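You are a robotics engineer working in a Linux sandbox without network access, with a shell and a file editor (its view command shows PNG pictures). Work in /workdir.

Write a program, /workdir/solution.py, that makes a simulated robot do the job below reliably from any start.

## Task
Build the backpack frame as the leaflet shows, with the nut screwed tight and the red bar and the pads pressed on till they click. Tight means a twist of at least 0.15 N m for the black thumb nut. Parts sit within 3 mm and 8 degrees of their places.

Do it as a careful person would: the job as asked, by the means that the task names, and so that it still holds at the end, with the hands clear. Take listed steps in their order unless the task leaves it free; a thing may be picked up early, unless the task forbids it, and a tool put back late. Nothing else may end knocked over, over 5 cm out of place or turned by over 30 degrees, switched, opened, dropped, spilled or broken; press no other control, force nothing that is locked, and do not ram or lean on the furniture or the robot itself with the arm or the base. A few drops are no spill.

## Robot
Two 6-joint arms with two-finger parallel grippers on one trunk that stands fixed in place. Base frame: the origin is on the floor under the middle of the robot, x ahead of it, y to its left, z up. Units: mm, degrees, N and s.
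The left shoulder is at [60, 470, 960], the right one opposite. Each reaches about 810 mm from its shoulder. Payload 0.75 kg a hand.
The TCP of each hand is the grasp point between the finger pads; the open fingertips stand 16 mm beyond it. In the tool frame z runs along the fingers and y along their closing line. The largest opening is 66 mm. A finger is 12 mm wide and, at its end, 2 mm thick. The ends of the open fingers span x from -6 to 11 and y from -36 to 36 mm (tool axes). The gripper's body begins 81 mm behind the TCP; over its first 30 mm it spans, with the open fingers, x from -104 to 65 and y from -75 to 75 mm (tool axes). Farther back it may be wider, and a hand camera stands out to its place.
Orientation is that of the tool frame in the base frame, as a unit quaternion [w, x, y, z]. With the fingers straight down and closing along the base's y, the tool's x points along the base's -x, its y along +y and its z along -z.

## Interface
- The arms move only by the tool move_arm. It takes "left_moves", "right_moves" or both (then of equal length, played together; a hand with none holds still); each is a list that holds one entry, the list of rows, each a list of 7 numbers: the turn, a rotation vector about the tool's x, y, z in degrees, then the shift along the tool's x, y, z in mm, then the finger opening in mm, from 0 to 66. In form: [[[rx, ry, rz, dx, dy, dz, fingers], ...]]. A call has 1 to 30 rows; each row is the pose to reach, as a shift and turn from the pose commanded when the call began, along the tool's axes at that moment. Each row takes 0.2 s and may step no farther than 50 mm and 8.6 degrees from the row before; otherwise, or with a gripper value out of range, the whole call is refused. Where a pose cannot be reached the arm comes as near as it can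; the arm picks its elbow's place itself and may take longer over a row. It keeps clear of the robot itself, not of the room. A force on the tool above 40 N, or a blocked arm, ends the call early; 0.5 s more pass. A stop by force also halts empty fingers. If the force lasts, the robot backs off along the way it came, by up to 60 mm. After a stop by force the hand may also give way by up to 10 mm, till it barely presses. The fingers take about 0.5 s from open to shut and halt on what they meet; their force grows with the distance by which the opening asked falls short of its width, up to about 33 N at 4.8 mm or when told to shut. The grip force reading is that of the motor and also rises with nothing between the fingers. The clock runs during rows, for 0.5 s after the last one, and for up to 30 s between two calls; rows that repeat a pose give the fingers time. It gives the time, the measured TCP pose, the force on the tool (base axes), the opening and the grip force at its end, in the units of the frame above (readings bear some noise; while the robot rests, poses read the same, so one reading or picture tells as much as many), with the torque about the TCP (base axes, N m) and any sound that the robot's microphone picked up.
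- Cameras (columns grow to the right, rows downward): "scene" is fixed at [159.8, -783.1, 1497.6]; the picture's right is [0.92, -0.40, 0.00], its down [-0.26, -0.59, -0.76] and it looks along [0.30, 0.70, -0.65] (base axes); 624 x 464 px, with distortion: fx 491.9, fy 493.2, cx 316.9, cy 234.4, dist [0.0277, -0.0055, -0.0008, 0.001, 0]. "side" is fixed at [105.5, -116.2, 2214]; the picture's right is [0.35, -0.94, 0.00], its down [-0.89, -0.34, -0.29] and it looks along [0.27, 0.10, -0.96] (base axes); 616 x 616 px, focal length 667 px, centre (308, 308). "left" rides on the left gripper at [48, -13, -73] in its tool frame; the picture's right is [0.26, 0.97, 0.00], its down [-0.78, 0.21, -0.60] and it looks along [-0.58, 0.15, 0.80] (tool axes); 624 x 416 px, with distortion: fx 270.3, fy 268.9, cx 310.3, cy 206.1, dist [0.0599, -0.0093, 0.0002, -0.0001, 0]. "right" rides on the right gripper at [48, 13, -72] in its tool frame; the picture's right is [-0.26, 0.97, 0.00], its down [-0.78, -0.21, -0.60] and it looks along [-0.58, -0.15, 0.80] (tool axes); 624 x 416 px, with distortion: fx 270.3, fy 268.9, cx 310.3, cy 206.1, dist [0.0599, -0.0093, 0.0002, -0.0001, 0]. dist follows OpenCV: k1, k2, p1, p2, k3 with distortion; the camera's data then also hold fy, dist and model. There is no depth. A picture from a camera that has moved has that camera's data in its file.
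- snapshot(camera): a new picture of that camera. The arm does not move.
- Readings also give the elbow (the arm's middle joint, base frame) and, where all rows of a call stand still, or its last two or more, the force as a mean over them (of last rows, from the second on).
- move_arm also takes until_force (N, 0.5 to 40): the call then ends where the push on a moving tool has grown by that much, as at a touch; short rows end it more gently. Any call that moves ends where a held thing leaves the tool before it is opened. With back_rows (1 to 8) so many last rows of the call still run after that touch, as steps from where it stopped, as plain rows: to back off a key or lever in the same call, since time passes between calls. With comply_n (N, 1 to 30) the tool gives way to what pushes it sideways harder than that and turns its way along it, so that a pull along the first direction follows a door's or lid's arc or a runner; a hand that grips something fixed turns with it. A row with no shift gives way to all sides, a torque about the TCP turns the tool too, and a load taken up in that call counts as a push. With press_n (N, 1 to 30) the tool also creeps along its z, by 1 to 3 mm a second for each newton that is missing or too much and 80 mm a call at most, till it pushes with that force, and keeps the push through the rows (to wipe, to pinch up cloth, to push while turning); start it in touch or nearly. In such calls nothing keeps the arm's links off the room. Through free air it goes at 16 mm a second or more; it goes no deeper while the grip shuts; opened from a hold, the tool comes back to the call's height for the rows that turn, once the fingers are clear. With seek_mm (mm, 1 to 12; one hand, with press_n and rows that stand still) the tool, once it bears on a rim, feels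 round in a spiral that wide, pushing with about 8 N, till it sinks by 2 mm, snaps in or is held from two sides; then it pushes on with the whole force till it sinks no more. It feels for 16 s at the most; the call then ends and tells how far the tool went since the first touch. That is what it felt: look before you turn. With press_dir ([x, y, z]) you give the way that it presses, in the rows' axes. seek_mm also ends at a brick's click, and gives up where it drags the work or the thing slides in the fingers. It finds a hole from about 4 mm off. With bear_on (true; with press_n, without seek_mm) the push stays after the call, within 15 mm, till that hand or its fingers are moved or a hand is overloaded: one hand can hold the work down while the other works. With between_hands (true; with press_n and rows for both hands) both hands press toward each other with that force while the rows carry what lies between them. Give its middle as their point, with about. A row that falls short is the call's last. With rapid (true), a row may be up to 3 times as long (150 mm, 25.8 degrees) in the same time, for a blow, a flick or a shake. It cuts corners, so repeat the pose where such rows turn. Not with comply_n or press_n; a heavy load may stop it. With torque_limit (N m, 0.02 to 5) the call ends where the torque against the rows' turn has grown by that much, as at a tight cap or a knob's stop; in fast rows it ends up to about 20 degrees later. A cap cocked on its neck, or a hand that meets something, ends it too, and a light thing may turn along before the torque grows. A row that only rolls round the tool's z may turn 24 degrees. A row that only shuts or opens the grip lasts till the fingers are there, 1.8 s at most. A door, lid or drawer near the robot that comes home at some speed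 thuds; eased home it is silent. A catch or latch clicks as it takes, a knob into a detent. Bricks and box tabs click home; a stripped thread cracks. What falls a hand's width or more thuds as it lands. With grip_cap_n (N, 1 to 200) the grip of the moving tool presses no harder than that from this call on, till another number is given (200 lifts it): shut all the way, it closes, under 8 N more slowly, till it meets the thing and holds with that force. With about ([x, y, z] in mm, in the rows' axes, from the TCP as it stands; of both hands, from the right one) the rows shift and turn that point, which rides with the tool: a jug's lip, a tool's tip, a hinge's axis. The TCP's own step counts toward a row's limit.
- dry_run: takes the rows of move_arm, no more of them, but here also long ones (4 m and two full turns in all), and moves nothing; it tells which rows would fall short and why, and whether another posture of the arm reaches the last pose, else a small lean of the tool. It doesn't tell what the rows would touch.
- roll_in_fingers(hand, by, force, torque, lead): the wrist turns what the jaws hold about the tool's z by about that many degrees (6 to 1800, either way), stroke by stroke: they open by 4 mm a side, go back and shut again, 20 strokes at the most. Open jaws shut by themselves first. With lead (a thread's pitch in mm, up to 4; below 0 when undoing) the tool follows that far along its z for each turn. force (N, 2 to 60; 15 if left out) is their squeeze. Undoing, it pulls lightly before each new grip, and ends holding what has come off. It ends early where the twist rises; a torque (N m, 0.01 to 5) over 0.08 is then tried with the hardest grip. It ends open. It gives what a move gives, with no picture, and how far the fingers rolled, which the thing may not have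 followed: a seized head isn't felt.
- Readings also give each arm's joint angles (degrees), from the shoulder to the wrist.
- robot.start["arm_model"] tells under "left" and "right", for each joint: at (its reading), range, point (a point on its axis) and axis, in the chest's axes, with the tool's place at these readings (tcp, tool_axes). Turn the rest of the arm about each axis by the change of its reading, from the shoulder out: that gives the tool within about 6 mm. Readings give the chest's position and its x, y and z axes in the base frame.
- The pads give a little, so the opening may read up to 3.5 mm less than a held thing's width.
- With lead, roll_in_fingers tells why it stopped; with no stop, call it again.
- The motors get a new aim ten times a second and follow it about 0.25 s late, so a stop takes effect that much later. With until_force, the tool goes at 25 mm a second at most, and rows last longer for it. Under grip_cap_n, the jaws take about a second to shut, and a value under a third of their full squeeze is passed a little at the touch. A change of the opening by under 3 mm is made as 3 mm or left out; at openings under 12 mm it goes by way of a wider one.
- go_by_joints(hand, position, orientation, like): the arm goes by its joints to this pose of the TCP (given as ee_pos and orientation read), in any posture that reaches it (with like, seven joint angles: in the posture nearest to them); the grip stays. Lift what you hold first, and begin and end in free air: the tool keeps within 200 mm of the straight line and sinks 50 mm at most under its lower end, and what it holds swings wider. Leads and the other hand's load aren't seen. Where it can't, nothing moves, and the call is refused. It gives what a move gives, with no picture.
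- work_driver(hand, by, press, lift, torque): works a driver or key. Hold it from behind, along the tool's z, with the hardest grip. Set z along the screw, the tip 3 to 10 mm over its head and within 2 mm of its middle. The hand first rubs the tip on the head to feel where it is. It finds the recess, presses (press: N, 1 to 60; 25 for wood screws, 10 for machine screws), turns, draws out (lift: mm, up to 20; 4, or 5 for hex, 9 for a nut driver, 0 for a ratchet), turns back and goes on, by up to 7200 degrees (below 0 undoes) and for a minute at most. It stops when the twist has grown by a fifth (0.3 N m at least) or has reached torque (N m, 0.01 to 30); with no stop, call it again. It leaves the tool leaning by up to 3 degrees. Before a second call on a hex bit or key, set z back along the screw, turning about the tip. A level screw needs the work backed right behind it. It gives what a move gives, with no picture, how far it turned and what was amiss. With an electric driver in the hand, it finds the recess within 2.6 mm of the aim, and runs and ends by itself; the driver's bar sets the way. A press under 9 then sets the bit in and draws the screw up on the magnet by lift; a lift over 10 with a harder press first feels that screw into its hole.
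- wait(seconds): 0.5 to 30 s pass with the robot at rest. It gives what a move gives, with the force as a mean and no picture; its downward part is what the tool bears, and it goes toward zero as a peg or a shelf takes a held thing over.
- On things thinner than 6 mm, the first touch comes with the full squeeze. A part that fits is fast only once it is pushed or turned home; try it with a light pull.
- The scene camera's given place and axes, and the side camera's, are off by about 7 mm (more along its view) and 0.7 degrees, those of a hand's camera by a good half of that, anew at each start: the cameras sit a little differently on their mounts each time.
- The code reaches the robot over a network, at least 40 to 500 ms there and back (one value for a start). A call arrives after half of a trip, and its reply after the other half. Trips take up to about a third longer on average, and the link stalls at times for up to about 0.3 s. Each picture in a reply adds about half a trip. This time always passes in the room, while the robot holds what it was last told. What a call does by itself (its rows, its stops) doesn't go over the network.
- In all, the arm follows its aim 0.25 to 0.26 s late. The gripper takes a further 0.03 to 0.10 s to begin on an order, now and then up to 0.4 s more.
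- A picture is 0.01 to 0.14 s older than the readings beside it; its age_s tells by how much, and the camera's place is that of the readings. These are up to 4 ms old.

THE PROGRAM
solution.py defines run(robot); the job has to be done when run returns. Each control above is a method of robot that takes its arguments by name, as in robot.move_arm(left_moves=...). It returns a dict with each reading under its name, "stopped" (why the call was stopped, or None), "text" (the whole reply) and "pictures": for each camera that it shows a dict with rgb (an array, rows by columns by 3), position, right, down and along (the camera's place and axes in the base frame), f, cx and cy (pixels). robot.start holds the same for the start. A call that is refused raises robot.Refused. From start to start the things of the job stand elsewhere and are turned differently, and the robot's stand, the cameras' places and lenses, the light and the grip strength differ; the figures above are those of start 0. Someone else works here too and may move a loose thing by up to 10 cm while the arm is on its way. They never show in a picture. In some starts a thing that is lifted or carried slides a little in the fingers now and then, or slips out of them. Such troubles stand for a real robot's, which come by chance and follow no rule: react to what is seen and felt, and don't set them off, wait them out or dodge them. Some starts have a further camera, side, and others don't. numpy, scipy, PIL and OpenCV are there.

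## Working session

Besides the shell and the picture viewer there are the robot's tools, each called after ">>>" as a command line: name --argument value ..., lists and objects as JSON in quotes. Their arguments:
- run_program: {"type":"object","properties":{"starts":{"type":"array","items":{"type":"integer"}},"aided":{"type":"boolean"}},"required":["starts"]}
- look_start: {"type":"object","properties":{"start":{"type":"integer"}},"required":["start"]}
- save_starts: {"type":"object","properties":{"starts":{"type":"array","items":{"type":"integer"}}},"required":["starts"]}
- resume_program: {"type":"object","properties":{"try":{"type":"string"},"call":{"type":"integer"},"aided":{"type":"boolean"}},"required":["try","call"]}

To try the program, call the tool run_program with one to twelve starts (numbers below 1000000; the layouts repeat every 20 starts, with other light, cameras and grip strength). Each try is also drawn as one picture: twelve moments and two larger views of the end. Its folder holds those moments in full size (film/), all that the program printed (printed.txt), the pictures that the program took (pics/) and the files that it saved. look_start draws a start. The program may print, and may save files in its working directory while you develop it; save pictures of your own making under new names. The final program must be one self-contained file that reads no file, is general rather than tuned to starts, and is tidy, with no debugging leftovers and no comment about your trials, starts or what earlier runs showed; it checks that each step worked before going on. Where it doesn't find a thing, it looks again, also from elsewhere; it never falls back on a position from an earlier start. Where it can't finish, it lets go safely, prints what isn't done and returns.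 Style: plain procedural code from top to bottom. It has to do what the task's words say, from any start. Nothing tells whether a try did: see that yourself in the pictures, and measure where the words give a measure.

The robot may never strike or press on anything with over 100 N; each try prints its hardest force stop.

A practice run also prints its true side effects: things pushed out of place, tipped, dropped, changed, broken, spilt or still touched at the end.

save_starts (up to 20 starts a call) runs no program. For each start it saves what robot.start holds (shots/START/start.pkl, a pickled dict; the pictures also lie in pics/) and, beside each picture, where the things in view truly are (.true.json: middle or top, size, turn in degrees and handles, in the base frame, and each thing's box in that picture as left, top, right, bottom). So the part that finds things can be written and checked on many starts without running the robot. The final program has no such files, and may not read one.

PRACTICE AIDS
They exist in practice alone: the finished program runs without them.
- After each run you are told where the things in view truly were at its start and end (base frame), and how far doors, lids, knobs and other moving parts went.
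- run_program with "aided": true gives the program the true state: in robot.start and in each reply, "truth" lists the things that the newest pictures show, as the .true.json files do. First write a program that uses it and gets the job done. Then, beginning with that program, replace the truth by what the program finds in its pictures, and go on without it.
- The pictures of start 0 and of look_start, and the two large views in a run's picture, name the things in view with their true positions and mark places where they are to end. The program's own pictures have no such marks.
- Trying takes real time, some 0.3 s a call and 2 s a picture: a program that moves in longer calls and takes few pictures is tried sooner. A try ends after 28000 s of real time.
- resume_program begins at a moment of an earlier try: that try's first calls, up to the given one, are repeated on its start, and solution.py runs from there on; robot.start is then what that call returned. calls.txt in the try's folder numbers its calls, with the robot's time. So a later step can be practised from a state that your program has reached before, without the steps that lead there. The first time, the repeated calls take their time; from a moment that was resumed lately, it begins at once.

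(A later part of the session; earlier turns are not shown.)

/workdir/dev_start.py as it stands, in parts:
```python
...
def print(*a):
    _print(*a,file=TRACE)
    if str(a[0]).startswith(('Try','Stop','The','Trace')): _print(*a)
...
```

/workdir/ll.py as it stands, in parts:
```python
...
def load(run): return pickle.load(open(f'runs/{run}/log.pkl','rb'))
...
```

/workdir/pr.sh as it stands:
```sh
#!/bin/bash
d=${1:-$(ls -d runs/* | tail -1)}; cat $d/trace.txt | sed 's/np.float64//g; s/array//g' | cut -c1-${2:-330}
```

View /workdir/runs/063_start1010/film.png

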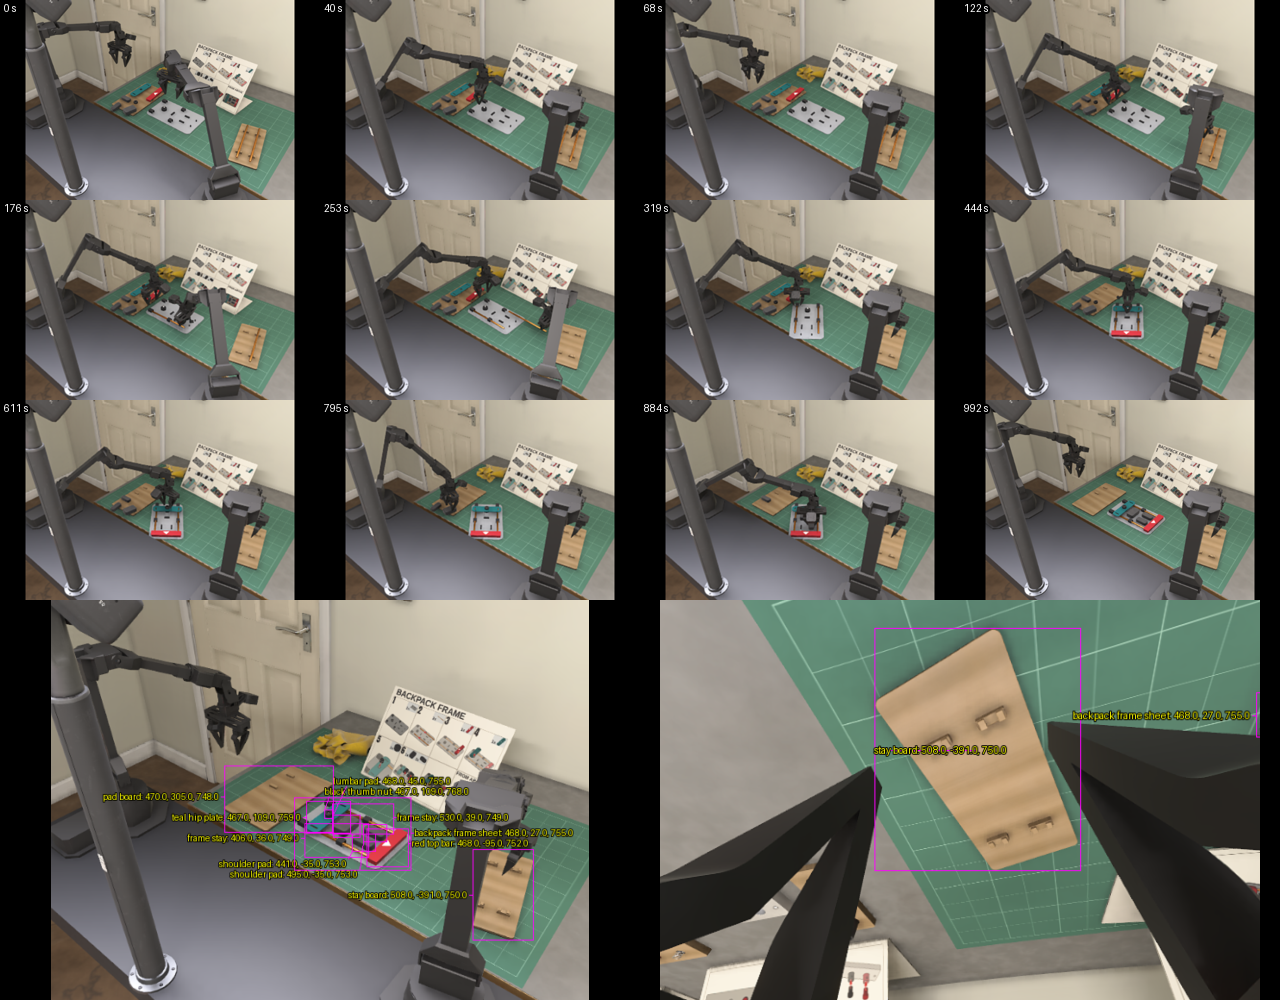

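```bash
cd /workdir && cat > t20.py <<'E'
import pickle,glob,numpy as np,sys
np.set_printoptions(suppress=True,linewidth=200,precision=1,floatmode='fixed',sign=' ')
out={}
for r in sorted(glob.glob('runs/*/log.pkl')):
    if r[5:8] not in('050','053','057','060','061'): continue
    L=pickle.load(open(r,'rb')); rows=[]
    for n,name,k,rep,st in L:
        T=rep.get('truth') or []
        sh=[t for t in T if 'frame sheet' in t['name']]
        if not sh: continue
        W,A=pickle.loads(st); nf=sum(p['state']=='fitted' for p in W['parts'])
        sx,sy=sh[0]['centre'][:2]; a=np.radians(sh[0]['yaw']); u={}
        for t in T:
            if t['name']=='frame stay':
                d=np.subtract(t['centre'][:2],(sx,sy)); q=(np.cos(a)*d[0]+np.sin(a)*d[1],np.cos(a)*d[1]-np.sin(a)*d[0])
                if abs(abs(q[1])-62)<4 and abs(q[0]+11)<8: u[int(np.sign(q[1]))]=q[0]
        rows.append((n,nf,u.get(-1,np.nan),u.get(1,np.nan),sx,sy,sh[0]['yaw']))
    R=np.array(rows); out[r]=R
    with np.errstate(all='ignore'):
        f=lambda c:np.array([np.nanmean(R[R[:,1]==k,c]) if np.isfinite(R[R[:,1]==k,c]).any() else np.nan for k in range(1,9)])
        print(r[5:-8],f(2),f(3),flush=True)
pickle.dump(out,open('stays.pkl','wb'))
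E
python t20.py; python - <<'E'
import json,glob
t=json.load(open(glob.glob('/workdir/shots/0/pics/*scene*.true.json')[0])); print({k:v for k,v in t.items() if k!='things'}); [print(x) for x in t['things'] if 'stay' in x['name'] or 'sheet' in x['name']]
E
```

```text
050_start162 [-11.7 -11.2 -11.4 -11.1 -11.0 -10.3 -10.9 -10.9] [-12.5 -11.5 -12.0 -12.7 -11.9 -10.5 -11.4 -10.3]
050_start163 [-12.3 -12.8 -12.3 -12.0  -9.4  -9.2  -8.3  -8.6] [-13.3 -11.8 -11.2 -11.2 -10.2 -10.5  -9.7  -9.2]
050_start164 [-12.3 -11.7 -12.3 -12.2 -11.5 -10.9 -12.0 -12.0] [-12.9 -12.1 -11.2 -11.3 -11.7 -11.4 -10.3 -10.7]
050_start165 [-11.9 -11.9 -11.2 -11.2 -11.0  -9.1 -10.1  -9.2] [-12.6 -10.9 -11.1 -10.9 -10.8 -10.9 -11.9 -11.5]
050_start166 [-11.2 -11.8 -11.1 -11.2 -11.1  -9.8 -10.6  -9.8] [-11.7 -11.9 -10.5 -10.7 -11.8 -10.8 -11.6 -10.4]
050_start167 [-12.0 -12.5 -12.3 -12.1 -12.3 -12.0 -11.9 -11.6] [-12.0 -11.4 -11.5 -11.5 -11.5 -12.3 -12.6 -11.7]
050_start168 [-12.1 -12.1 -12.4 -12.3 -10.7 -10.0 -10.4 -10.5] [-11.5 -11.3 -12.7 -12.6 -11.4 -10.8 -10.6 -10.8]
050_start169 [-11.8 -12.4 -12.4 -12.2 -11.8 -12.2 -11.3 -11.6] [-12.0 -11.4 -11.3 -11.3 -10.7 -11.5 -10.6 -10.9]
053_start178 [-11.7 -11.8 -12.6 -12.5 -11.7 -12.0 -11.5 -11.7] [-11.1 -10.8 -10.7 -10.8 -11.8 -11.8 -11.8 -11.4]
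053_start179 [-12.4 -11.1 -11.7 -11.5 -11.2 -11.7 -11.7 -11.7] [-11.7 -11.8 -11.9 -11.9 -11.7 -11.4 -11.4 -11.2]
053_start180 [-12.1 -11.5 -12.0 -12.0 -11.5 -11.4 -12.2 -10.9] [-11.7 -11.4 -11.3 -11.3 -10.8 -11.5 -11.6 -10.1]
053_start181 [-12.5 -12.6 -11.9 -11.7 -10.4  -9.7 -10.5 -10.1] [-12.6 -12.2 -12.0 -11.8 -11.1 -10.4 -11.0 -10.6]
053_start190 [-12.8 -11.3 -11.2 -11.2 -11.5 -11.2 -11.8 -11.4] [-11.8 -11.5 -11.6 -11.7 -11.7 -10.7 -12.1 -12.0]
053_start191 [-11.6 -11.6 -12.6 -12.4 -11.7 -11.6 -11.4 -12.2] [-12.2 -11.8 -11.9 -11.9 -11.9 -11.9 -12.7 -10.9]
053_start192 [-11.0 -12.0 -12.6 -12.5 -10.8 -10.7 -10.2 -10.8] [-11.3 -11.5 -10.7 -11.6 -12.0 -11.8 -11.3 -11.9]
053_start193 [-12.7 -12.3 -11.7 -11.7 -11.4 -11.1 -12.0 -12.0] [-12.0 -11.6 -12.6 -12.5 -11.8 -11.4 -11.5 -11.8]
057_start204 [-11.7 -12.0 -11.6 -11.5 -11.9 -12.0 -12.0 -11.5] [-11.5 -11.7 -11.9 -11.4 -11.8 -12.1 -12.3 -12.2]
057_start205 [-12.1 -12.3 -12.4 -12.3 -10.6 -10.6 -10.6 -10.7] [-11.8 -11.3 -11.6 -11.5 -10.7 -10.5 -10.6 -11.3]
057_start207 [-13.0 -11.8 -12.3 -11.4 -12.3 -12.0 -12.1 -12.5] [-12.0 -12.2 -11.5 -11.4 -11.7 -11.4 -11.2 -11.6]
057_start208 [ nan  nan  nan  nan  nan  nan  nan  nan] [ nan  nan  nan  nan  nan  nan  nan  nan]
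057_start214 [-11.5 -12.1 -11.4 -11.5 -11.8 -10.6 -11.7 -11.6] [-11.5 -11.3 -11.2 -11.1 -12.2 -12.4 -11.1 -11.5]
057_start215 [-11.7 -11.8 -11.6 -11.8 -11.2 -11.2 -12.1 -11.7] [-11.5 -11.5 -12.5 -12.5 -11.5 -10.4 -11.8 -11.4]
057_start216 [-11.7 -12.1 -11.3 -10.4  -6.8  -6.8  -6.8  -6.9] [-12.4 -11.7 -11.5 -11.4  -9.7 -10.1 -10.1 -10.2]
057_start217 [-11.8 -11.4 -11.9 -12.4 -11.9 -11.3 -11.3 -11.2] [-12.1 -11.5 -11.3 -12.7 -11.5 -11.5 -11.5 -11.3]
060_start208 [-11.5 -12.0 -12.2 -12.6 -10.9 -10.6 -10.4 -10.0] [-12.0 -12.3 -11.8 -11.7 -11.1 -11.1 -11.3 -11.9]
060_start218 [-11.6 -12.6 -11.2 -12.2 -11.2 -11.3 -10.6 -11.2] [-11.6 -11.6 -11.6 -12.3 -11.7 -11.7 -11.3 -12.2]
060_start219 [-12.4 -12.5 -11.9 -11.8 -11.1 -11.4 -10.6 -11.3] [-12.3 -12.7 -12.2 -12.0 -11.5 -11.9 -11.6 -11.1]
060_start220 [-11.9 -12.3 -12.1 -12.0 -11.9 -12.5 -12.5 -11.0] [-13.1 -12.1 -12.8 -12.9 -11.5 -11.4 -11.4 -11.3]
060_start221 [-11.3 -11.8 -12.1 -12.1 -11.3 -10.3  -9.7 -10.0] [-12.3 -11.4 -11.3 -11.3 -11.4 -11.7 -11.4 -11.4]
060_start222 [-11.6 -12.0 -11.5 -11.5 -11.3 -11.0 -11.5 -11.0] [-11.5 -11.5 -11.8 -11.9 -11.1 -11.3 -11.8 -11.1]
060_start223 [-12.1 -12.1 -11.6 -11.4 -10.9 -10.2 -10.2 -10.0] [-10.4 -11.0 -11.6 -11.7 -11.3 -10.9 -10.9 -11.5]
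060_start228 [-12.1 -11.6 -11.6 -11.5 -11.4 -11.7 -11.4 -11.1] [-12.5 -11.9 -11.4 -11.5 -12.0 -12.7 -11.7 -11.4]
061_start224 [-12.3 -11.2 -12.2 -12.5 -11.5 -11.2 -11.0 -11.0] [-12.0 -11.7 -11.1 -10.9 -11.3 -11.3 -11.1 -10.7]
061_start225 [-12.0 -12.4 -12.4 -12.3 -10.8 -10.6 -10.6  -9.7] [-11.1 -10.6 -11.5 -10.7  -9.8  -8.5  -7.5  -8.8]
061_start226 [-11.8 -12.2 -11.9 -11.0 -10.3  -9.8  -9.8  -9.6] [-12.3 -11.1 -11.9 -11.9 -11.1 -10.0 -10.8 -10.4]
061_start227 [-12.8 -12.0 -11.4 -12.3 -11.6 -11.7 -11.8 -11.9] [-12.0 -12.4 -12.4 -11.3 -11.3 -11.2 -11.3 -11.2]
061_start229 [-11.5 -11.4 -12.2 -12.2 -11.0 -10.6 -10.2 -10.5] [-11.7 -11.5 -11.0 -11.1 -11.2 -11.1 -11.7 -10.8]
061_start230 [-11.7 -11.8 -11.0 -11.0 -11.1 -10.4 -10.4 -10.7] [-12.5 -12.2 -12.2 -12.5 -11.6 -11.5 -11.5 -11.3]
061_start231 [-12.2 -11.4 -11.4 -11.4 -12.0 -11.4 -11.4 -11.7] [-12.2 -12.1 -12.1 -12.1 -12.2 -12.1 -12.1 -11.6]
061_start232 [-11.8 -11.8 -11.2 -11.2 -12.0 -12.1 -12.6 -11.8] [-11.9 -12.8 -11.6 -11.6 -11.7 -11.6 -11.6 -12.3]
061_start233 [-12.2 -11.9 -12.6 -12.4 -11.5 -11.8 -12.0 -11.7] [-12.6 -12.0 -11.9 -11.7 -11.9 -10.5 -10.5 -11.7]
061_start234 [-11.5 -12.4 -12.2 -12.3 -12.2 -12.3 -11.5 -11.5] [-11.5 -11.4 -11.9 -11.7 -10.9 -11.3 -10.4 -10.7]
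{'time_s': 0.0}
{'name': 'frame stay', 'centre': [585.0, -385.0, 761.0], 'size': [10.0, 10.0, 250.0], 'yaw': 66.0, 'tilt': 90, 'foot_top_z': [755.0, 767.0], 'box': [373, 343, 513, 350]}
{'name': 'frame stay', 'centre': [560.0, -440.0, 761.0], 'size': [10.0, 10.0, 250.0], 'yaw': 66.0, 'tilt': 90, 'foot_top_z': [755.0, 767.0], 'box': [376, 371, 525, 380]}
{'name': 'backpack frame sheet', 'centre': [520.0, 30.0, 755.0], 'size': [300.0, 180.0, 31.0], 'yaw': -90.0, 'tilt': 0, 'foot_top_z': [740.0, 771.0], 'box': [260, 184, 376, 280]}
```

```bash
cd /workdir && python - <<'E'
import pickle,numpy as np
np.set_printoptions(suppress=True,linewidth=200,precision=1,floatmode='fixed',sign=' ')
o=pickle.load(open('stays.pkl','rb'))
for r in ('057_start216','050_start163','061_start225'):
    R=o[f'runs/{r}/log.pkl']; print(r)
    last=None
    for row in R[R[:,1]>=2]:
        if last is None or not np.allclose(np.nan_to_num(row[1:]),np.nan_to_num(last[1:])): print('  ',row)
        last=row
E
./pr.sh runs/057_start216 150 | sed -n '/==== plate/,/==== lumbar/p' | grep -v "off \|held"
```

```text
057_start216
   [140.0   2.0 -11.7 -12.4 463.0  39.0 -95.0]
   [ 148.0    2.0  -12.2  -11.5  411.0   47.0 -150.0]
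   [ 178.0    3.0  -11.3  -11.5  411.0   48.0 -150.0]
   [ 203.0    4.0  -11.3  -11.5  411.0   48.0 -150.0]
   [ 225.0    4.0   -6.0  -10.6  410.0   48.0 -150.0]
   [ 233.0    5.0   -6.5   -9.8  411.0   47.0 -150.0]
   [ 248.0    5.0   -6.0  -10.1  411.0   48.0 -150.0]
   [ 260.0    5.0   -6.0   -9.3  411.0   49.0 -150.0]
   [ 272.0    5.0   -6.0  -10.6  410.0   49.0 -150.0]
   [ 285.0    5.0   -6.5   -9.8  411.0   49.0 -150.0]
   [ 298.0    5.0   -6.8  -10.1  411.0   49.0 -150.0]
   [ 340.0    5.0   -6.5   -9.3  412.0   49.0 -150.0]
   [ 361.0    5.0   -7.3   -9.3  412.0   49.0 -150.0]
   [ 403.0    6.0   -6.8  -10.1  412.0   49.0 -150.0]
   [ 430.0    7.0   -6.8  -10.1  412.0   49.0 -150.0]
   [ 456.0    8.0   -6.8  -10.1  412.0   49.0 -150.0]
   [465.0   8.0  -6.9 -10.2 465.0  27.0 -92.0]
050_start163
   [ 131.0    2.0  -12.4  -13.3  505.0   26.0 -104.0]
   [ 141.0    2.0  -12.8  -11.6  468.0   55.0 -147.0]
   [ 173.0    3.0  -12.8  -12.4  467.0   55.0 -147.0]
   [ 181.0    3.0  -12.5  -11.2  419.0   74.0 -151.0]
   [ 217.0    3.0  -12.0  -10.7  419.0   75.0 -151.0]
   [ 237.0    4.0  -12.0  -11.2  419.0   75.0 -151.0]
   [ 269.0    5.0  -12.5  -11.2  420.0   74.0 -151.0]
   [ 294.0    5.0   -8.9   -9.0  419.0   74.0 -151.0]
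   [ 307.0    5.0   -9.4   -9.5  419.0   73.0 -151.0]
   [ 320.0    5.0  -10.2  -10.4  418.0   73.0 -151.0]
   [ 332.0    5.0   -8.7  -10.1  419.0   73.0 -152.0]
   [ 347.0    5.0   -9.2  -10.5  419.0   72.0 -152.0]
   [ 372.0    5.0   -8.3  -10.5  419.0   72.0 -152.0]
   [ 391.0    5.0   -7.8  -10.1  419.0   73.0 -152.0]
   [ 408.0    5.0   -8.7  -10.1  419.0   73.0 -152.0]
   [ 429.0    6.0   -9.2  -10.5  419.0   72.0 -152.0]
   [ 454.0    7.0   -8.3   -9.7  420.0   72.0 -152.0]
   [ 476.0    8.0   -8.3   -9.2  420.0   72.0 -152.0]
   [487.0   8.0  -8.9  -9.2 517.0  32.0 -92.0]
061_start225
   [ 137.0    2.0  -12.1  -11.1  514.0   57.0 -114.0]
   [ 149.0    2.0  -12.5  -10.5  504.0   87.0 -144.0]
   [ 189.0    3.0  -12.0  -11.6  504.0   88.0 -145.0]
   [ 198.0    3.0  -12.4  -11.5  455.0  144.0 -174.0]
   [ 226.0    4.0  -12.4  -10.5  456.0  144.0 -174.0]
   [ 252.0    4.0  -11.6  -11.5  455.0  145.0 -174.0]
   [ 260.0    5.0  -11.6  -11.4  456.0  145.0 -174.0]
   [ 275.0    5.0  -10.6  -10.4  457.0  145.0 -174.0]
   [ 288.0    5.0  -11.6  -11.4  457.0  145.0 -174.0]
   [ 300.0    5.0  -11.6  -11.5  457.0  145.0 -174.0]
   [ 314.0    5.0   -9.6  -11.5  458.0  144.0 -174.0]
   [ 326.0    5.0  -10.6  -11.5  458.0  144.0 -174.0]
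   [ 342.0    5.0  -10.6   -8.5  459.0  144.0 -174.0]
   [ 366.0    5.0  -10.6   -8.5  459.0  145.0 -174.0]
   [ 385.0    5.0  -11.6   -8.5  458.0  145.0 -174.0]
   [ 407.0    5.0  -10.6   -8.5  459.0  145.0 -174.0]
   [ 432.0    6.0  -10.6   -8.5  459.0  145.0 -174.0]
   [ 453.0    7.0  -10.6   -7.5  460.0  145.0 -174.0]
   [ 477.0    8.0   -9.4   -8.5  460.0  146.0 -175.0]
   [494.0   8.0  -9.9  -9.1 565.0  72.0 -91.0]
==== plate
checkpoint job3 175 t 392.6
   178 again plate 168 1.00 [ 0.7  0.0  1.2  0.1  0.0 -0.2] 1.3 [ 521.7  350.9  756.0]/0.5/0.1 | [530, 350, 758]/-90/0
   181 grip miss [ 1.7  1.7  0.3] open 64 lean 0 w 46.8 q5 -13
   186 sheet True 82 0.67 [-0.9  2.3  1.2  0.1  0.0 -0.2] -> [ 406.0   46.3  743.5 -149.7] [411, 48, 755]/-150/0
   190 sheet True 94 0.80 [ 0.6 -1.0 -0.5 -0.0 -0.0  0.1] -> [ 405.2   46.9  743.4 -149.6] [411, 48, 755]/-150/0
   193 sheet True 95 0.74 [ 0.0 -0.5 -0.2 -0.0 -0.0  0.3] -> [ 404.9   47.3  743.4 -149.3] [411, 48, 755]/-150/0
   199 lowered [-0.0 -0.0  0.0 -0.2 -0.1  0.1] F [-2.6  1.8  5.1] q5 19
   199 release [-82.0  -0.0  13.0]/90.1/0.2
   203 sheet True 151 0.93 [ 0.3 -0.4 -0.7 -0.0 -0.0 -0.4] -> [ 404.6   47.3  743.3 -149.7] [411, 48, 755]/-150/0
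   203 seated 137 1.00 [-0.5 -0.0  0.2  0.6  0.4  0.3] [-0.5 -0.0  0.2  0.4  0.3  0.4] | [482, 89, 759]/-150/0
==== nut
checkpoint job4 203 t 447.2
   206 again nut 31 0.64 [ 1.2  1.3  4.5  0.1 -2.6  0.0] 2.2 [ 468.5  219.7  748.3]/-0.0/0.9 | [476, 219, 754]/-75/0
   209 grip miss [ 2.1  1.8  0.4] open 41 lean 0 w 24.2 q5 -0
   213 sheet True 140 0.90 [ 0.2 -0.4 -0.0 -0.0 -0.0 -0.1] -> [ 404.5   47.4  743.3 -149.8] [411, 48, 755]/-150/0
   216 sheet True 191 0.89 [-0.1 -0.3  0.0 -0.1 -0.0  0.0] -> [ 404.6   47.5  743.3 -149.8] [411, 48, 755]/-150/0
   224 lowered [ 0.6  0.9  7.1 -0.3 -0.4  0.1] F [-5.2  5.0  7.4] q5 -118
   225 sheet True 189 0.86 [ 0.4 -0.6 -0.1 -0.1 -0.1  0.4] -> [ 404.3   47.6  743.2 -149.5] [410, 48, 755]/-150/0
   229 turned False  q5 139 tcp [-81.8   1.1  43.1]
   233 sheet True 189 0.92 [ 0.1  0.9 -0.1 -0.1 -0.0 -0.3] -> [ 404.7   46.8  743.2 -149.8] [411, 47, 755]/-150/0
   233 seated 39 0.85 [-0.3 -0.2 -0.7  0.0 -0.0 -0.0] [-0.2 -0.1  6.8  0.0 -0.0  0.0] | [482, 88, 775]/139/0
   240 grip miss [ 0.7  0.6  0.4] open 44 lean 0 w 24.2 q5 -118
   244 turned False  q5 139 tcp [-80.7  -1.6  41.6]
   248 sheet True 186 0.93 [-0.4 -0.1 -0.1 -0.1 -0.0  0.0] -> [ 405.1   46.9  743.2 -149.8] [411, 48, 755]/-150/0
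   248 seated 35 0.80 [-0.0 -0.2 -0.9 -0.0 -0.0 -0.0] [-0.3 -0.3  5.9  0.0 -0.1 -0.0] | [482, 88, 774]/-117/0
   252 grip miss [ 0.9  2.7  0.3] open 44 lean 0 w 24.5 q5 -118
   256 turned False  q5 140 tcp [-80.9  -2.3  38.9]
   260 sheet True 186 0.92 [-0.0 -1.3  0.1 -0.0 -0.1  0.0] -> [ 404.6   48.0  743.2 -149.7] [411, 49, 755]/-150/0
   260 seated 33 0.73 [-0.0 -0.2 -0.9  0.0  0.0 -0.0] [-0.3 -0.4  5.0  0.1 -0.1  0.0] | [482, 89, 773]/-15/0
   264 grip miss [ 0.3  1.4  0.1] open 44 lean 0 w 24.5 q5 -118
   268 turned False  q5 139 tcp [-80.6  -2.0  39.2]
   272 sheet True 184 0.92 [-0.1 -0.6 -0.1 -0.0  0.0 -0.0] -> [ 404.4   48.4  743.2 -149.8] [410, 49, 755]/-150/0
   272 seated 32 0.75 [ 0.1 -0.1 -1.0  0.0  0.0 -0.0] [-0.2 -0.5  4.0  0.1 -0.1  0.0] | [481, 90, 772]/87/0
   277 grip miss [ 0.8  1.6  0.4] open 44 lean 0 w 24.2 q5 -118
   281 turned False  q5 139 tcp [-80.9  -1.4  38.1]
   285 sheet True 187 0.92 [-0.3 -0.1 -0.2 -0.0 -0.0  0.0] -> [ 404.7   48.6  743.2 -149.8] [411, 49, 755]/-150/0
   285 seated 32 0.76 [-0.3  0.0 -0.6 -0.0  0.0  0.0] [-0.4 -0.4  3.5  0.1 -0.1  0.0] | [482, 90, 771]/-171/0
   290 grip miss [ 0.7  1.3  0.2] open 44 lean 0 w 23.6 q5 -118
   294 turned False  q5 140 tcp [-81.3  -0.7  37.8]
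   298 sheet True 188 0.91 [-0.1 -0.1  0.1 -0.0 -0.0 -0.2] -> [ 404.8   48.7  743.2 -150.0] [411, 49, 755]/-150/0
   298 seated 35 0.79 [-0.0  0.0 -0.9  0.0  0.0  0.0] [-0.4 -0.4  2.5  0.1 -0.1  0.0] | [482, 90, 770]/-70/0
   304 grip miss [ 0.3  0.0  0.3] open 44 lean 0 w 23.6 q5 -118
   308 turned False  q5 139 tcp [-81.3  -0.5  38.9]
   312 sheet True 187 0.92 [-0.4  0.6  0.2 -0.0 -0.0  0.1] -> [ 405.5   48.3  743.2 -149.9] [411, 49, 755]/-150/0
   312 seated 35 0.82 [ 0.1  0.0 -0.8 -0.0  0.0  0.0] [-0.4 -0.4  1.7  0.0 -0.0  0.0] | [483, 90, 769]/34/0
   321 grip miss [ 0.3  1.4  0.3] open 44 lean 0 w 23.9 q5 -118
   336 turned False 0.04 0.07 0.09 0.04 0.07 q5 140 tcp [-81.1  -1.0  37.5]
   340 sheet True 188 0.92 [-0.1  0.1  0.1 -0.0 -0.0 -0.0] -> [ 405.7   48.3  743.2 -150.0] [412, 49, 755]/-150/0
   340 seated 34 0.80 [ 0.0  0.0 -0.9 -0.0  0.0  0.0] [-0.3 -0.4  0.8  0.0 -0.0  0.0] | [483, 90, 768]/138/0
   348 grip miss [ 0.8  0.6  0.2] open 44 lean 0 w 24.2 q5 -118
   357 turned True 0.09 0.08 0.09 0.15 0.34 q5 10 tcp [-82.3   0.8  38.7]
   361 sheet True 195 0.91 [-0.1  0.1  0.2 -0.0 -0.0  0.0] -> [ 405.9   48.3  743.2 -149.9] [412, 49, 755]/-150/0
   361 seated 35 0.84 [-0.0 -0.0 -0.3  0.0  0.0  0.0] [-0.4 -0.4  0.5  0.1 -0.0  0.0] | [483, 90, 768]/22/0
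   366 grip miss [ 0.5  0.4  0.3] open 44 lean 0 w 24.5 q5 -118
   372 turned True 0.05 0.24 0.18 0.19 0.38 q5 -96 tcp [-85.5  -1.7  38.1]
==== lumbar pad
```

```bash
cd /workdir && ls && wc -l src/*.py && cat src/80_steps.py
```

```text
M.pkl
__pycache__
an.sh
ba.py
cal_fing.py
cal_kin.py
cal_sheet.py
dev.py
dev_start.py
drop.py
drop_23.pkl
drop_34.pkl
drop_41.pkl
drop_45.pkl
drop_46.pkl
drop_52.pkl
drop_59.pkl
e062.txt
e063.txt
e1.py
endcheck.py
exp.py
exp0.py
explore_lib.py
fakeplan.py
fakeplan2.py
final_062.py
fitparts.py
fp3.py
heldpads.pkl
hue.npy
hues.pkl
kin.pkl
kin.py
ll.py
mk.sh
mkstate.py
models0.py
montage.py
none.py
pics
plan1.py
post.pkl
pr.sh
runs
sa
sheetT.pkl
sheetT2.pkl
shift.py
shots
solution.py
src
src_025
src_028
src_039
src_045
src_048
src_050
src_052
src_057
src_060
src_061
src_old
ss
st.pkl
start0
stays.pkl
stayviews.pkl
sub.py
sv
t.py
t1.py
t10.py
t11.py
t11a.py
t12.py
t12a.py
t12b.py
t13.py
t13a.py
t14.py
t15.py
t16.py
t17.py
t18.py
t19.py
t19a.txt
t19b.txt
t2.py
t20.py
t3.py
t4.py
t5.py
t5b.py
t6.py
t7.py
t8.py
t9.py
t_collect.py
t_drop.py
t_wb.py
v
var1.py
var12.py
var123.py
var1234.py
var2.py
var23.py
var234.py
var24.py
var3.py
var34.py
var4.py
var5.py
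var6.py
var7.py
vis0.py
x004.pkl
xlib.py
  104 src/10_geometry.py
  241 src/20_arms.py
  113 src/30_shapes.py
  183 src/40_vision.py
  131 src/45_maps.py
  208 src/50_looking.py
  163 src/60_survey.py
   91 src/65_planning.py
  236 src/70_grasping.py
  425 src/80_steps.py
   83 src/90_run.py
 1978 total
# ---------------------------------------------------------------- sliding the sheet

def slide(robot, places):
    """Slides the sheet along a route, as far as one handle stays in reach."""
    runs = np.cumprod(handles_in_reach(places, 18), 0).sum(0)
    handle = hand_pose((HANDLES[runs.argmax()], HANDLE_SIDE, FINGERTIP[2] + 4), 0)
    make_way(robot, "left")
    travel(robot, "left", raised(sheet_pose() @ handle, 45), opening=66)
    if not see_sheet(look(robot, "left"), 2) or np.linalg.norm(sheet_place() - places[0]) > 6:
        search_sheet(robot, "left")
        return
    close_on(robot, "left", sheet_pose() @ handle, 32, 15, 20)
    fine = np.array([np.interp(np.arange(1, 2 * runs.max() - 1) / 2, np.arange(len(places)), column) for column in places.T]).T
    grip, z = inv(tool("left")) @ sheet_pose(), sheet_pose()[2, 3] + 1.5
    try:
        follow(robot, "left", [flat(x, y, z, yaw) @ handle for x, y, yaw in fine])
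    finally:
        T = tool("left") @ grip
        WORLD["x"][[48, 49, 51]] = T[0, 3], T[1, 3], yaw_of(T)
        doubt_sheet(4, 2)
    set_fingers(robot, "left", 32)
    rise(robot, "left")
    set_fingers(robot, "left", 66)
    if not see_sheet(look(robot, "left")):
        search_sheet(robot, "left")


def clear_the_way(robot, jobs):
    """Takes away the loose part that is most in the way of the sheet; a stay is kept in the hand."""
    name, seat = jobs[0]
    places = route_for(jobs, room_for_sheet([]))
    parts = [part for part in loose_parts() if not on_sheet(part) and not ARM[part["hand"]]["holds"]]
    if places is None or not parts:
        raise Trouble(f"the sheet cannot be brought to where the {name} can be fitted")
    swept = list(spots(places, *footprint(SHEET, np.eye(4), 12).T))
    if name == "stay":
        swept.append(np.vstack([stay_lane(places[-1], pose((0, v, 0)) @ seat) for v in (-26, 26)]))
    room = room_in(painted(swept))
    part = min(parts, key=lambda part: np.percentile(room[painted([footprint(part, part["pose"])])], 10))
    if part["name"] == "stay":
        grip_stay(robot, part)
    else:
        pick(robot, part)
        see_held(look(robot, "left"), part)
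        lay_down(robot, part, swept)


def bring_sheet(robot, jobs):
    """Sees to it that the sheet lies where the first of these jobs can be done."""
    for _ in range(8):
        around = [part for part in loose_parts() if not on_sheet(part)]
        if suits(jobs[0], sheet_place(), room_for_sheet([part for part in around if part["name"] != "stay"]), 10):
            return
        places = route_for(jobs, room_for_sheet(around))
        if places is None:
            clear_the_way(robot, jobs)
        else:
            slide(robot, places)
    raise Trouble("the sheet does not come to where it is needed")


def put_sheet_back(robot):
    def away(places):
        x, y, yaw = np.moveaxis(places - WORLD["home"], -1, 0)
        return np.sqrt(x ** 2 + y ** 2 + (2 * wrap(yaw)) ** 2)

    for _ in range(4):
        places = route(room_for_sheet([]), lambda places: -40 * away(places)) if away(sheet_place()) > 20 else None
        if places is None or len(places) < 2:
            return
        slide(robot, places)


def nearest_loose(name, seat):
    return min((part for part in loose_parts() if part["name"] == name),
               key=lambda part: np.linalg.norm((part["pose"] - sheet_pose() @ seat)[:2, 3]))


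def offset(part, seat):
    """How far a part is from its seat: shift and turn in the seat's frame."""
    return untwist(inv(sheet_pose() @ seat) @ place_of(part))


# ---------------------------------------------------------------- the stays

LOOP_MOUTH = 22.0       # where along the sheet a stay's tip enters its loop
STAY_HOME = -136.5      # and where it meets the end of its pocket
AFLOAT = (0.3, 1.2, 1.2)     # the tip's height in successive pushes: too high it meets the loop, too low it drags the sheet


def stay_ends(part):
    """The tip and the rear end of a stay, in the sheet's frame."""
    return apply(inv(sheet_pose()) @ place_of(part), [(125, 0, 5), (-125, 0, 5)])


def in_channel(part):
    """Whether a stay has passed through one of the loops."""
    ends = stay_ends(part)
    return ends[:, 0].min() < 12 and (np.abs(np.abs(ends[:, 1]) - 62) < 9).all() and (ends[:, 2] < 12).all()


def stay_grasp(part):
    """The cost and the hand's pose for taking a stay near its rear end; the hand rolls round it where the wrist needs that."""
    choices = []
    for lean in range(STAY_LEAN, 0, -5):
        for roll in (0, -8, 8, -16, 16):
            G = levelled(part["pose"]) @ pose(R=turn((roll, 0, 0))) @ hand_pose((0, 0, 0), 0, lean)
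            G[:3, 3] = apply(part["pose"], (-100, 0, 5)) + (part["tips"] - 5) * UP - G[:3, :3] @ (8.3, 0, FINGERTIP[2])
            points = finger_points(G, 30)
            lift = max(0, (ground(points) + 1 - points[:, 2]).max())
            cost = (STAY_LEAN - lean) / 2 + abs(roll) / 8 + 2 * lift
            choices.append((cost if slack("right", G) > 0.5 else np.inf, raised(G, lift)))
    return min(choices, key=lambda choice: choice[0])


def look_at_stay(robot, part, along, turns):
    """A close view of a point of the stay, from the first of these directions that the right arm can manage."""
    target, yaw = apply(part["pose"], (along, 0, 5)), yaw_of(part["pose"])
    return next(filter(None, (look_at(robot, "right", target, 150, yaw + more) for more in turns)), None)


def grip_stay(robot, part):
    def handicap(T):
        if in_channel(part):
            return np.cos(np.radians(yaw_of(T) - yaw_of(sheet_pose())))
        return min(stay_grasp(dict(part, pose=T))[0], 99) - np.cos(np.radians(yaw_of(T) - bearing("right", T[:3, 3])))

    part["pose"] = min((part["pose"], part["pose"] @ flat(0, 0, 0, 180)), key=handicap)
    for along, turns in ((-105, (0, 20, -20)), (-90, (70, -70, 45, -45))):
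        for _ in range(3):
            view = look_at_stay(robot, part, along, turns)
            if not view or look_again(view, part) <= 6:
                break
    level = flat(*part["pose"][:2, 3], part["lies"], yaw_of(part["pose"]))
    off = untwist(inv(part["pose"]) @ level)
    if abs(off[2]) < 5 and np.linalg.norm(off[3:]) < 3.5:     # on its stand it lies more level than the pictures can tell
        part["pose"] = part["pose"] @ twist(0.65 * off)
    cost, G = stay_grasp(part)
    if cost == np.inf:
        raise Trouble("a stay is out of reach")
    travel(robot, "right", raised(G, 25), opening=30)
    close_on(robot, "right", G, 30, 10, 10)
    take(part)


def feeding(part, seat, tip, height=0.0):
    """The hand's pose that has the stay's tip at that point of its channel, dipping so that the fingers clear the sheet."""
    in_stay = pose((-125, 0, 0)) @ inv(part["pose"])
    along, _, above = apply(in_stay, (8.3, 0, FINGERTIP[2]))
    dip = np.clip(np.degrees((above - 0.9) / along), 0.4, 0.9)
    return sheet_pose() @ flat(tip, seat[1, 3], height, 180) @ pose(R=turn((0, dip, 0))) @ in_stay


def watch_stay(robot, part):
    """The left camera measures the held stay against the sheet; returns how far along the tip is."""
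    view = look(robot, "left")
    check_sheet(view, 2)
    part["spread"] = spread_of(2, 2, 2, 0, 0.8, 1)
    adopt_part(part, fit_part(view, part))
    return stay_ends(part)[0, 0]


def sight_tip(robot, part):
    """The held stay's sides hardly tell how it is pitched, but the left camera's sight of its tip does."""
    view, grip = look(robot, "left"), pose((-100, 0, 0))
    check_sheet(view, 2)
    part["spread"] = carried(spread_of(1.5, 2, 1.2, 0, 2.5, 1), inv(grip))
    pitches = [untwist(grip @ twist((0, 0, 0, 0, angle, 0)) @ inv(grip)) for angle in np.linspace(-4.5, 4.5, 8)]
    adopt_part(part, fit_part(view, part, stay_shape(75), pitches))


def post_watch(robot, seat):
    """Sets the left camera over the pocket, looking up the channel."""
    target, yaw = apply(sheet_pose(), (-140, 0.7 * seat[1, 3], 0)), yaw_of(sheet_pose())
    T = next((T for T in (vantage("left", target, 150, yaw + more) for more in (0, 20, -20)) if T is not None), None)
    if T is None:
        raise Trouble("the left camera cannot watch the stay")
    travel(robot, "left", T, opening=66)


def carry_stay(robot, part, goal):
    """Carries a stay across; its tip curves toward the robot as far as it takes to pass what stands behind the work."""
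    rise(robot, "right")
    rod, poses = apply(part["pose"], np.linspace((125, 0, 5), (0, 0, 5), 6)), path("right", goal, 6)
    first, last = apply(tool("right"), rod[0]), apply(goal, rod[0])
    t = np.arange(1, len(poses) + 1) / len(poses)

    def curved(bend):
        tips = first + np.outer(t, last - first) - np.outer(t * (1 - t) ** 2, (bend * np.linalg.norm(last - first), 0, 0))
        return [pose((tip - apply(T, rod[0])) * (1, 1, 0)) @ T for tip, T in zip(tips, poses)]

    def risk(T):
        return max(45 - at_cells(WORLD["room aloft"], apply(T, rod)[:, :2]).min(), -4 * slack("right", T), 0)

    follow(robot, "right", min(map(curved, (0, 0.4, -0.4, 0.8, 1.2, 1.6)), key=lambda way: sum(risk(T) ** 2 for T in way)))


def enter_loop(robot, part, seat):
    onward = -sheet_pose()[:3, 0]
    carry_stay(robot, part, feeding(part, seat, 50, CARRIED - sheet_pose()[2, 3]))
    see_held(look(robot, "right"), part)
    for _ in range(3):
        before = feeding(part, seat, 45, 4)
        settle(robot, "right", before, point=apply(part["pose"], (125, 0, 5)), side=1.5)
        view = look(robot, "right")
        adopt_sheet(fit_sheet(view))
        see_held(view, part)
        sight_tip(robot, part)
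        if np.linalg.norm(stay_ends(part)[0] - (45, seat[1, 3], 9)) < 5:
            break
    settle(robot, "right", feeding(part, seat, 35, AFLOAT[0]), point=apply(part["pose"], (125, 0, 5)), side=1, onward=onward)
    for height in AFLOAT:
        move(robot, "right", feeding(part, seat, -5, height), 5)
        tip = watch_stay(robot, part)
        if tip < 10:
            return
        if tip > LOOP_MOUTH - 2:
            break
    move(robot, "right", feeding(part, seat, 50, height), 7)
    raise Mishap("the stay missed its loop")


def insert_stay(robot, name, seat):
    part = ARM["right"]["holds"] or nearest_loose(name, seat)
    post_watch(robot, seat)
    if part["state"] == "loose":
        grip_stay(robot, part)
    if not in_channel(part):
        if slack("right", feeding(part, seat, STAY_HOME)) < -2:
            raise Mishap("the sheet lies too far off for this grip")
        enter_loop(robot, part, seat)
    for tip, beyond, step in ((-52, 0, 7), (-98, 0, 7), (STAY_HOME, 4, 4), (STAY_HOME, 4, 2)):
        if stay_ends(part)[0, 0] > tip + 1.2:
            move(robot, "right", feeding(part, seat, tip - beyond), step)
            watch_stay(robot, part)
    release(robot, part)
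    view = look_at_stay(robot, part, -135, (0, 20, -20)) or look(robot, "right")
    check_sheet(view, 1.5)
    look_again(view, part)
    if not in_channel(part) or stay_ends(part)[0, 0] > STAY_HOME + 1.8:
        raise Mishap("the stay is not home in its pocket")
    part.update(state="fitted", pose=seat)


# ---------------------------------------------------------------- the bar, the plate and the pads

def over(part, seat, height):
    """The left hand's pose that holds the part so high above its seat."""
    X = pose(part["pose"][:3, 3], FINGERS_DOWN) if part["name"] == "nut" else part["pose"]
    return raised(sheet_pose() @ seat, height) @ inv(X)


def see_both(robot, part, seat):
    """Measures the sheet and the held part in one picture; returns how far that moved the part's aim."""
    before, view = offset(part, seat), look(robot, "left")
    check_sheet(view)
    shown = see_held(view, part)
    if seat_cost(part, seat, part["pose"]) == np.inf:
        raise Awkward(f"the {part['name']} sits badly in the fingers")
    change = offset(part, seat) - before
    return np.linalg.norm(change[:3]) + 0.3 * np.linalg.norm(change[3:]) if shown else np.inf


def fetch(robot, name, seat):
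    """Brings a part over its seat; returns it, and the seat turned the way it will take it."""
    part = ARM["left"]["holds"] or nearest_loose(name, seat)
    if part["state"] == "loose":
        pick(robot, part, seat)
    part["tries"] += 1
    if part["tries"] > 3:
        raise Awkward(f"the {name} does not go on from this grip")
    if not see_held(look(robot, "left"), part):
        raise Awkward(f"the {name} does not show in the fingers")
    cost, seat = min(((seat_cost(part, way, part["pose"]), way) for way in seats_for(part, seat)), key=lambda choice: choice[0])
    if cost == np.inf:
        raise Awkward(f"the {name} cannot be fitted as it is held")
    travel(robot, "left", over(part, seat, CARRIED - (sheet_pose() @ seat)[2, 3]))
    see_both(robot, part, seat)
    return part, seat


def lower(robot, part, seat, heights, end):
    """Lines the part up by eye at each of these heights above its seat, then lowers it straight to the height end."""
    for height in heights:
        for _ in range(3):
            settle(robot, "left", over(part, seat, height), point=part["pose"][:3, 3])
            if see_both(robot, part, seat) < 2.5:
                break
    settle(robot, "left", over(part, seat, heights[-1]), point=part["pose"][:3, 3], side=0.35)
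    WORLD["heard"] = ""
    go_on(robot, "left", over(part, seat, heights[-1]), over(part, seat, end))


def clicked():
    return "snap" in WORLD["heard"] or "click" in WORLD["heard"]


def press_on(robot, name, seat):
    part, seat = fetch(robot, name, seat)
    lower(robot, part, seat, (16,) if name == "bar" else (12.5,), 0)
    resting = ARM["left"]["command"]
    try:
        for force in (19, 27):
            push = bearing_down("left", force)
            send(robot, "left", [resting + share * push for share in (0.25, 0.5, 0.75, 1, 1, 1, 0.5, 0)])
            if clicked():
                break
    except Mishap:
        if not clicked():
            raise
    doubt_sheet(3, 1.5)
    if not clicked():
        raise Mishap(f"the {name} did not click")
    try:
        release(robot, part, "fitted")
    finally:
        part["pose"] = seat


def seated(robot, part, seat):
    """Measures a part that was let go over its seat; returns its offset."""
    view = look(robot, "left")
    check_sheet(view, 1.5)
    if not adopt_part(part, fit_part(view, part), 0.5) or np.linalg.norm(offset(part, seat)[:2]) > 3:
        forget(part)
        raise Mishap(f"the {part['name']} is not on its seat")
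    return offset(part, seat)


def lay_plate(robot, name, seat):
    part, seat = fetch(robot, name, seat)
    lower(robot, part, seat, (20, 9), -1)
    if offset(part, seat)[2] > 2.2:
        raise Mishap("the plate did not drop over its key")
    release(robot, part, "fitted")
    set_fingers(robot, "left", 66)
    off = seated(robot, part, seat)
    if off[2] > 2.2 or np.linalg.norm(off[3:]) > 7:
        forget(part)
        raise Mishap("the plate does not lie flat on its key")


# ---------------------------------------------------------------- the nut

# Twists as read at the wrist, in N m.  Both leave the 0.15 that is asked for after the joint's friction;
# the lower one counts where the fingers slide round the nut before they reach the higher.
TIGHT, SLIDING = 0.28, 0.23
ROLL = np.eye(6)[5]


def turn_nut(robot, force, stride, hold=NUT_HOLD):
    """One stroke about the nut's axis, pressing down so that the sheet stays put; returns whether the nut felt tight."""
    arm, push, felt = ARM["left"], bearing_down("left", force), [0.0]
    send(robot, "left", [arm["command"] + push / 2, arm["command"] + push])
    while max(felt) < TIGHT and np.sum(np.array(felt) > SLIDING) < 2 and arm["command"][5] < NUT_STROKE[1] - 5:
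        step = min(stride / 2 if felt[-1] > TIGHT / 2 else stride, NUT_STROKE[1] - arm["command"][5])
        axis, angles = forward("left", arm["command"]) @ pose(hold), np.linspace(0, step, int(step / 8) + 2)[1:]
        send(robot, "left", [joints("left", axis @ flat(0, 0, 0, angle) @ pose(-hold)) for angle in angles], rest=2)
        felt.append(-arm["torque"] @ forward("left", arm["read"])[:3, 2])
        if arm["width"] < 20:
            raise Mishap("the fingers slid off the nut")
    send(robot, "left", [arm["command"] - push + ROLL * (arm["read"] - arm["command"])])
    return max(felt) > SLIDING


def spin_to(robot, reading):
    """Turns the last joint of the left arm alone."""
    way = reading - ARM["left"]["command"][5]
    rows = int(abs(way) / 22) + 1
    send(robot, "left", ARM["left"]["command"] + np.outer(np.arange(1, rows + 1) / rows * way, ROLL))


def nut_grasp(part, seat, reading):
    """The hand round the nut on its stud, with the fingertips clear of the plate."""
    height = max(offset(part, seat)[2] + 2, 5.5)
    return raised(sheet_pose() @ wound(seat, reading) @ hand_pose((0, 0, 0), 0) @ pose(-NUT_HOLD), height)


def measure_nut(robot, part, seat):
    """Lets go of the nut and returns how high it still stands above its seat."""
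    set_fingers(robot, "left", 44)
    grasp = nut_grasp(part, seat, lookout(seat))
    if np.linalg.norm((grasp - tool("left"))[:2, 3]) > 7 or tool("left")[2, 3] > grasp[2, 3] + 15:
        travel(robot, "left", raised(grasp, 15))
    else:
        move(robot, "left", raised(tool("left"), grasp[2, 3] + 6 - tool("left")[2, 3]), 5)
        spin_to(robot, lookout(seat))
    part["spread"] = spread_of(0.7, 0.7, 2.5, 0.5, 0.5, 0)
    return seated(robot, part, seat)[2]


def start_nut(robot, part, seat):
    """Sets the nut over the tip of its stud and gives it a first turn."""
    fetch(robot, "nut", seat)
    spin_to(robot, NUT_STROKE[0])
    lower(robot, part, wound(seat, NUT_STROKE[0]), (15,), 5.5)
    see_both(robot, part, seat)
    if offset(part, seat)[2] > 8.5 or np.linalg.norm(offset(part, seat)[:2]) > 1.7:
        raise Mishap("the nut did not slip over its stud")
    ARM["left"]["holds"], hold = None, part["pose"][:3, 3]
    part.update(state="fitted", pose=raised(seat, 7.5))
    turn_nut(robot, 4, 300, hold)


def screw_nut(robot, name, seat):
    part = next(part for part in WORLD["parts"] if part["name"] == name)
    if part["state"] != "fitted":
        start_nut(robot, part, seat)
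    heights, tight = [], 0
    while tight < 2:
        heights.append(measure_nut(robot, part, seat))
        if len(heights) > 4 and heights[-1] > heights[-5] - 0.8:
            if heights[-1] > 6:
                part.update(state="loose", pose=place_of(part))
            raise Mishap("the nut does not run down its thread")
        spin_to(robot, NUT_STROKE[0])
        close_on(robot, "left", nut_grasp(part, seat, NUT_STROKE[0]), 44, 0, part["size"][1])
        if heights[-1] > 2.2:
            turn_nut(robot, 4, 300)
        else:
            tight = tight + 1 if turn_nut(robot, 12, 10 if tight else 20) else 0
    set_fingers(robot, "left", 44)
    rise(robot, "left")
```

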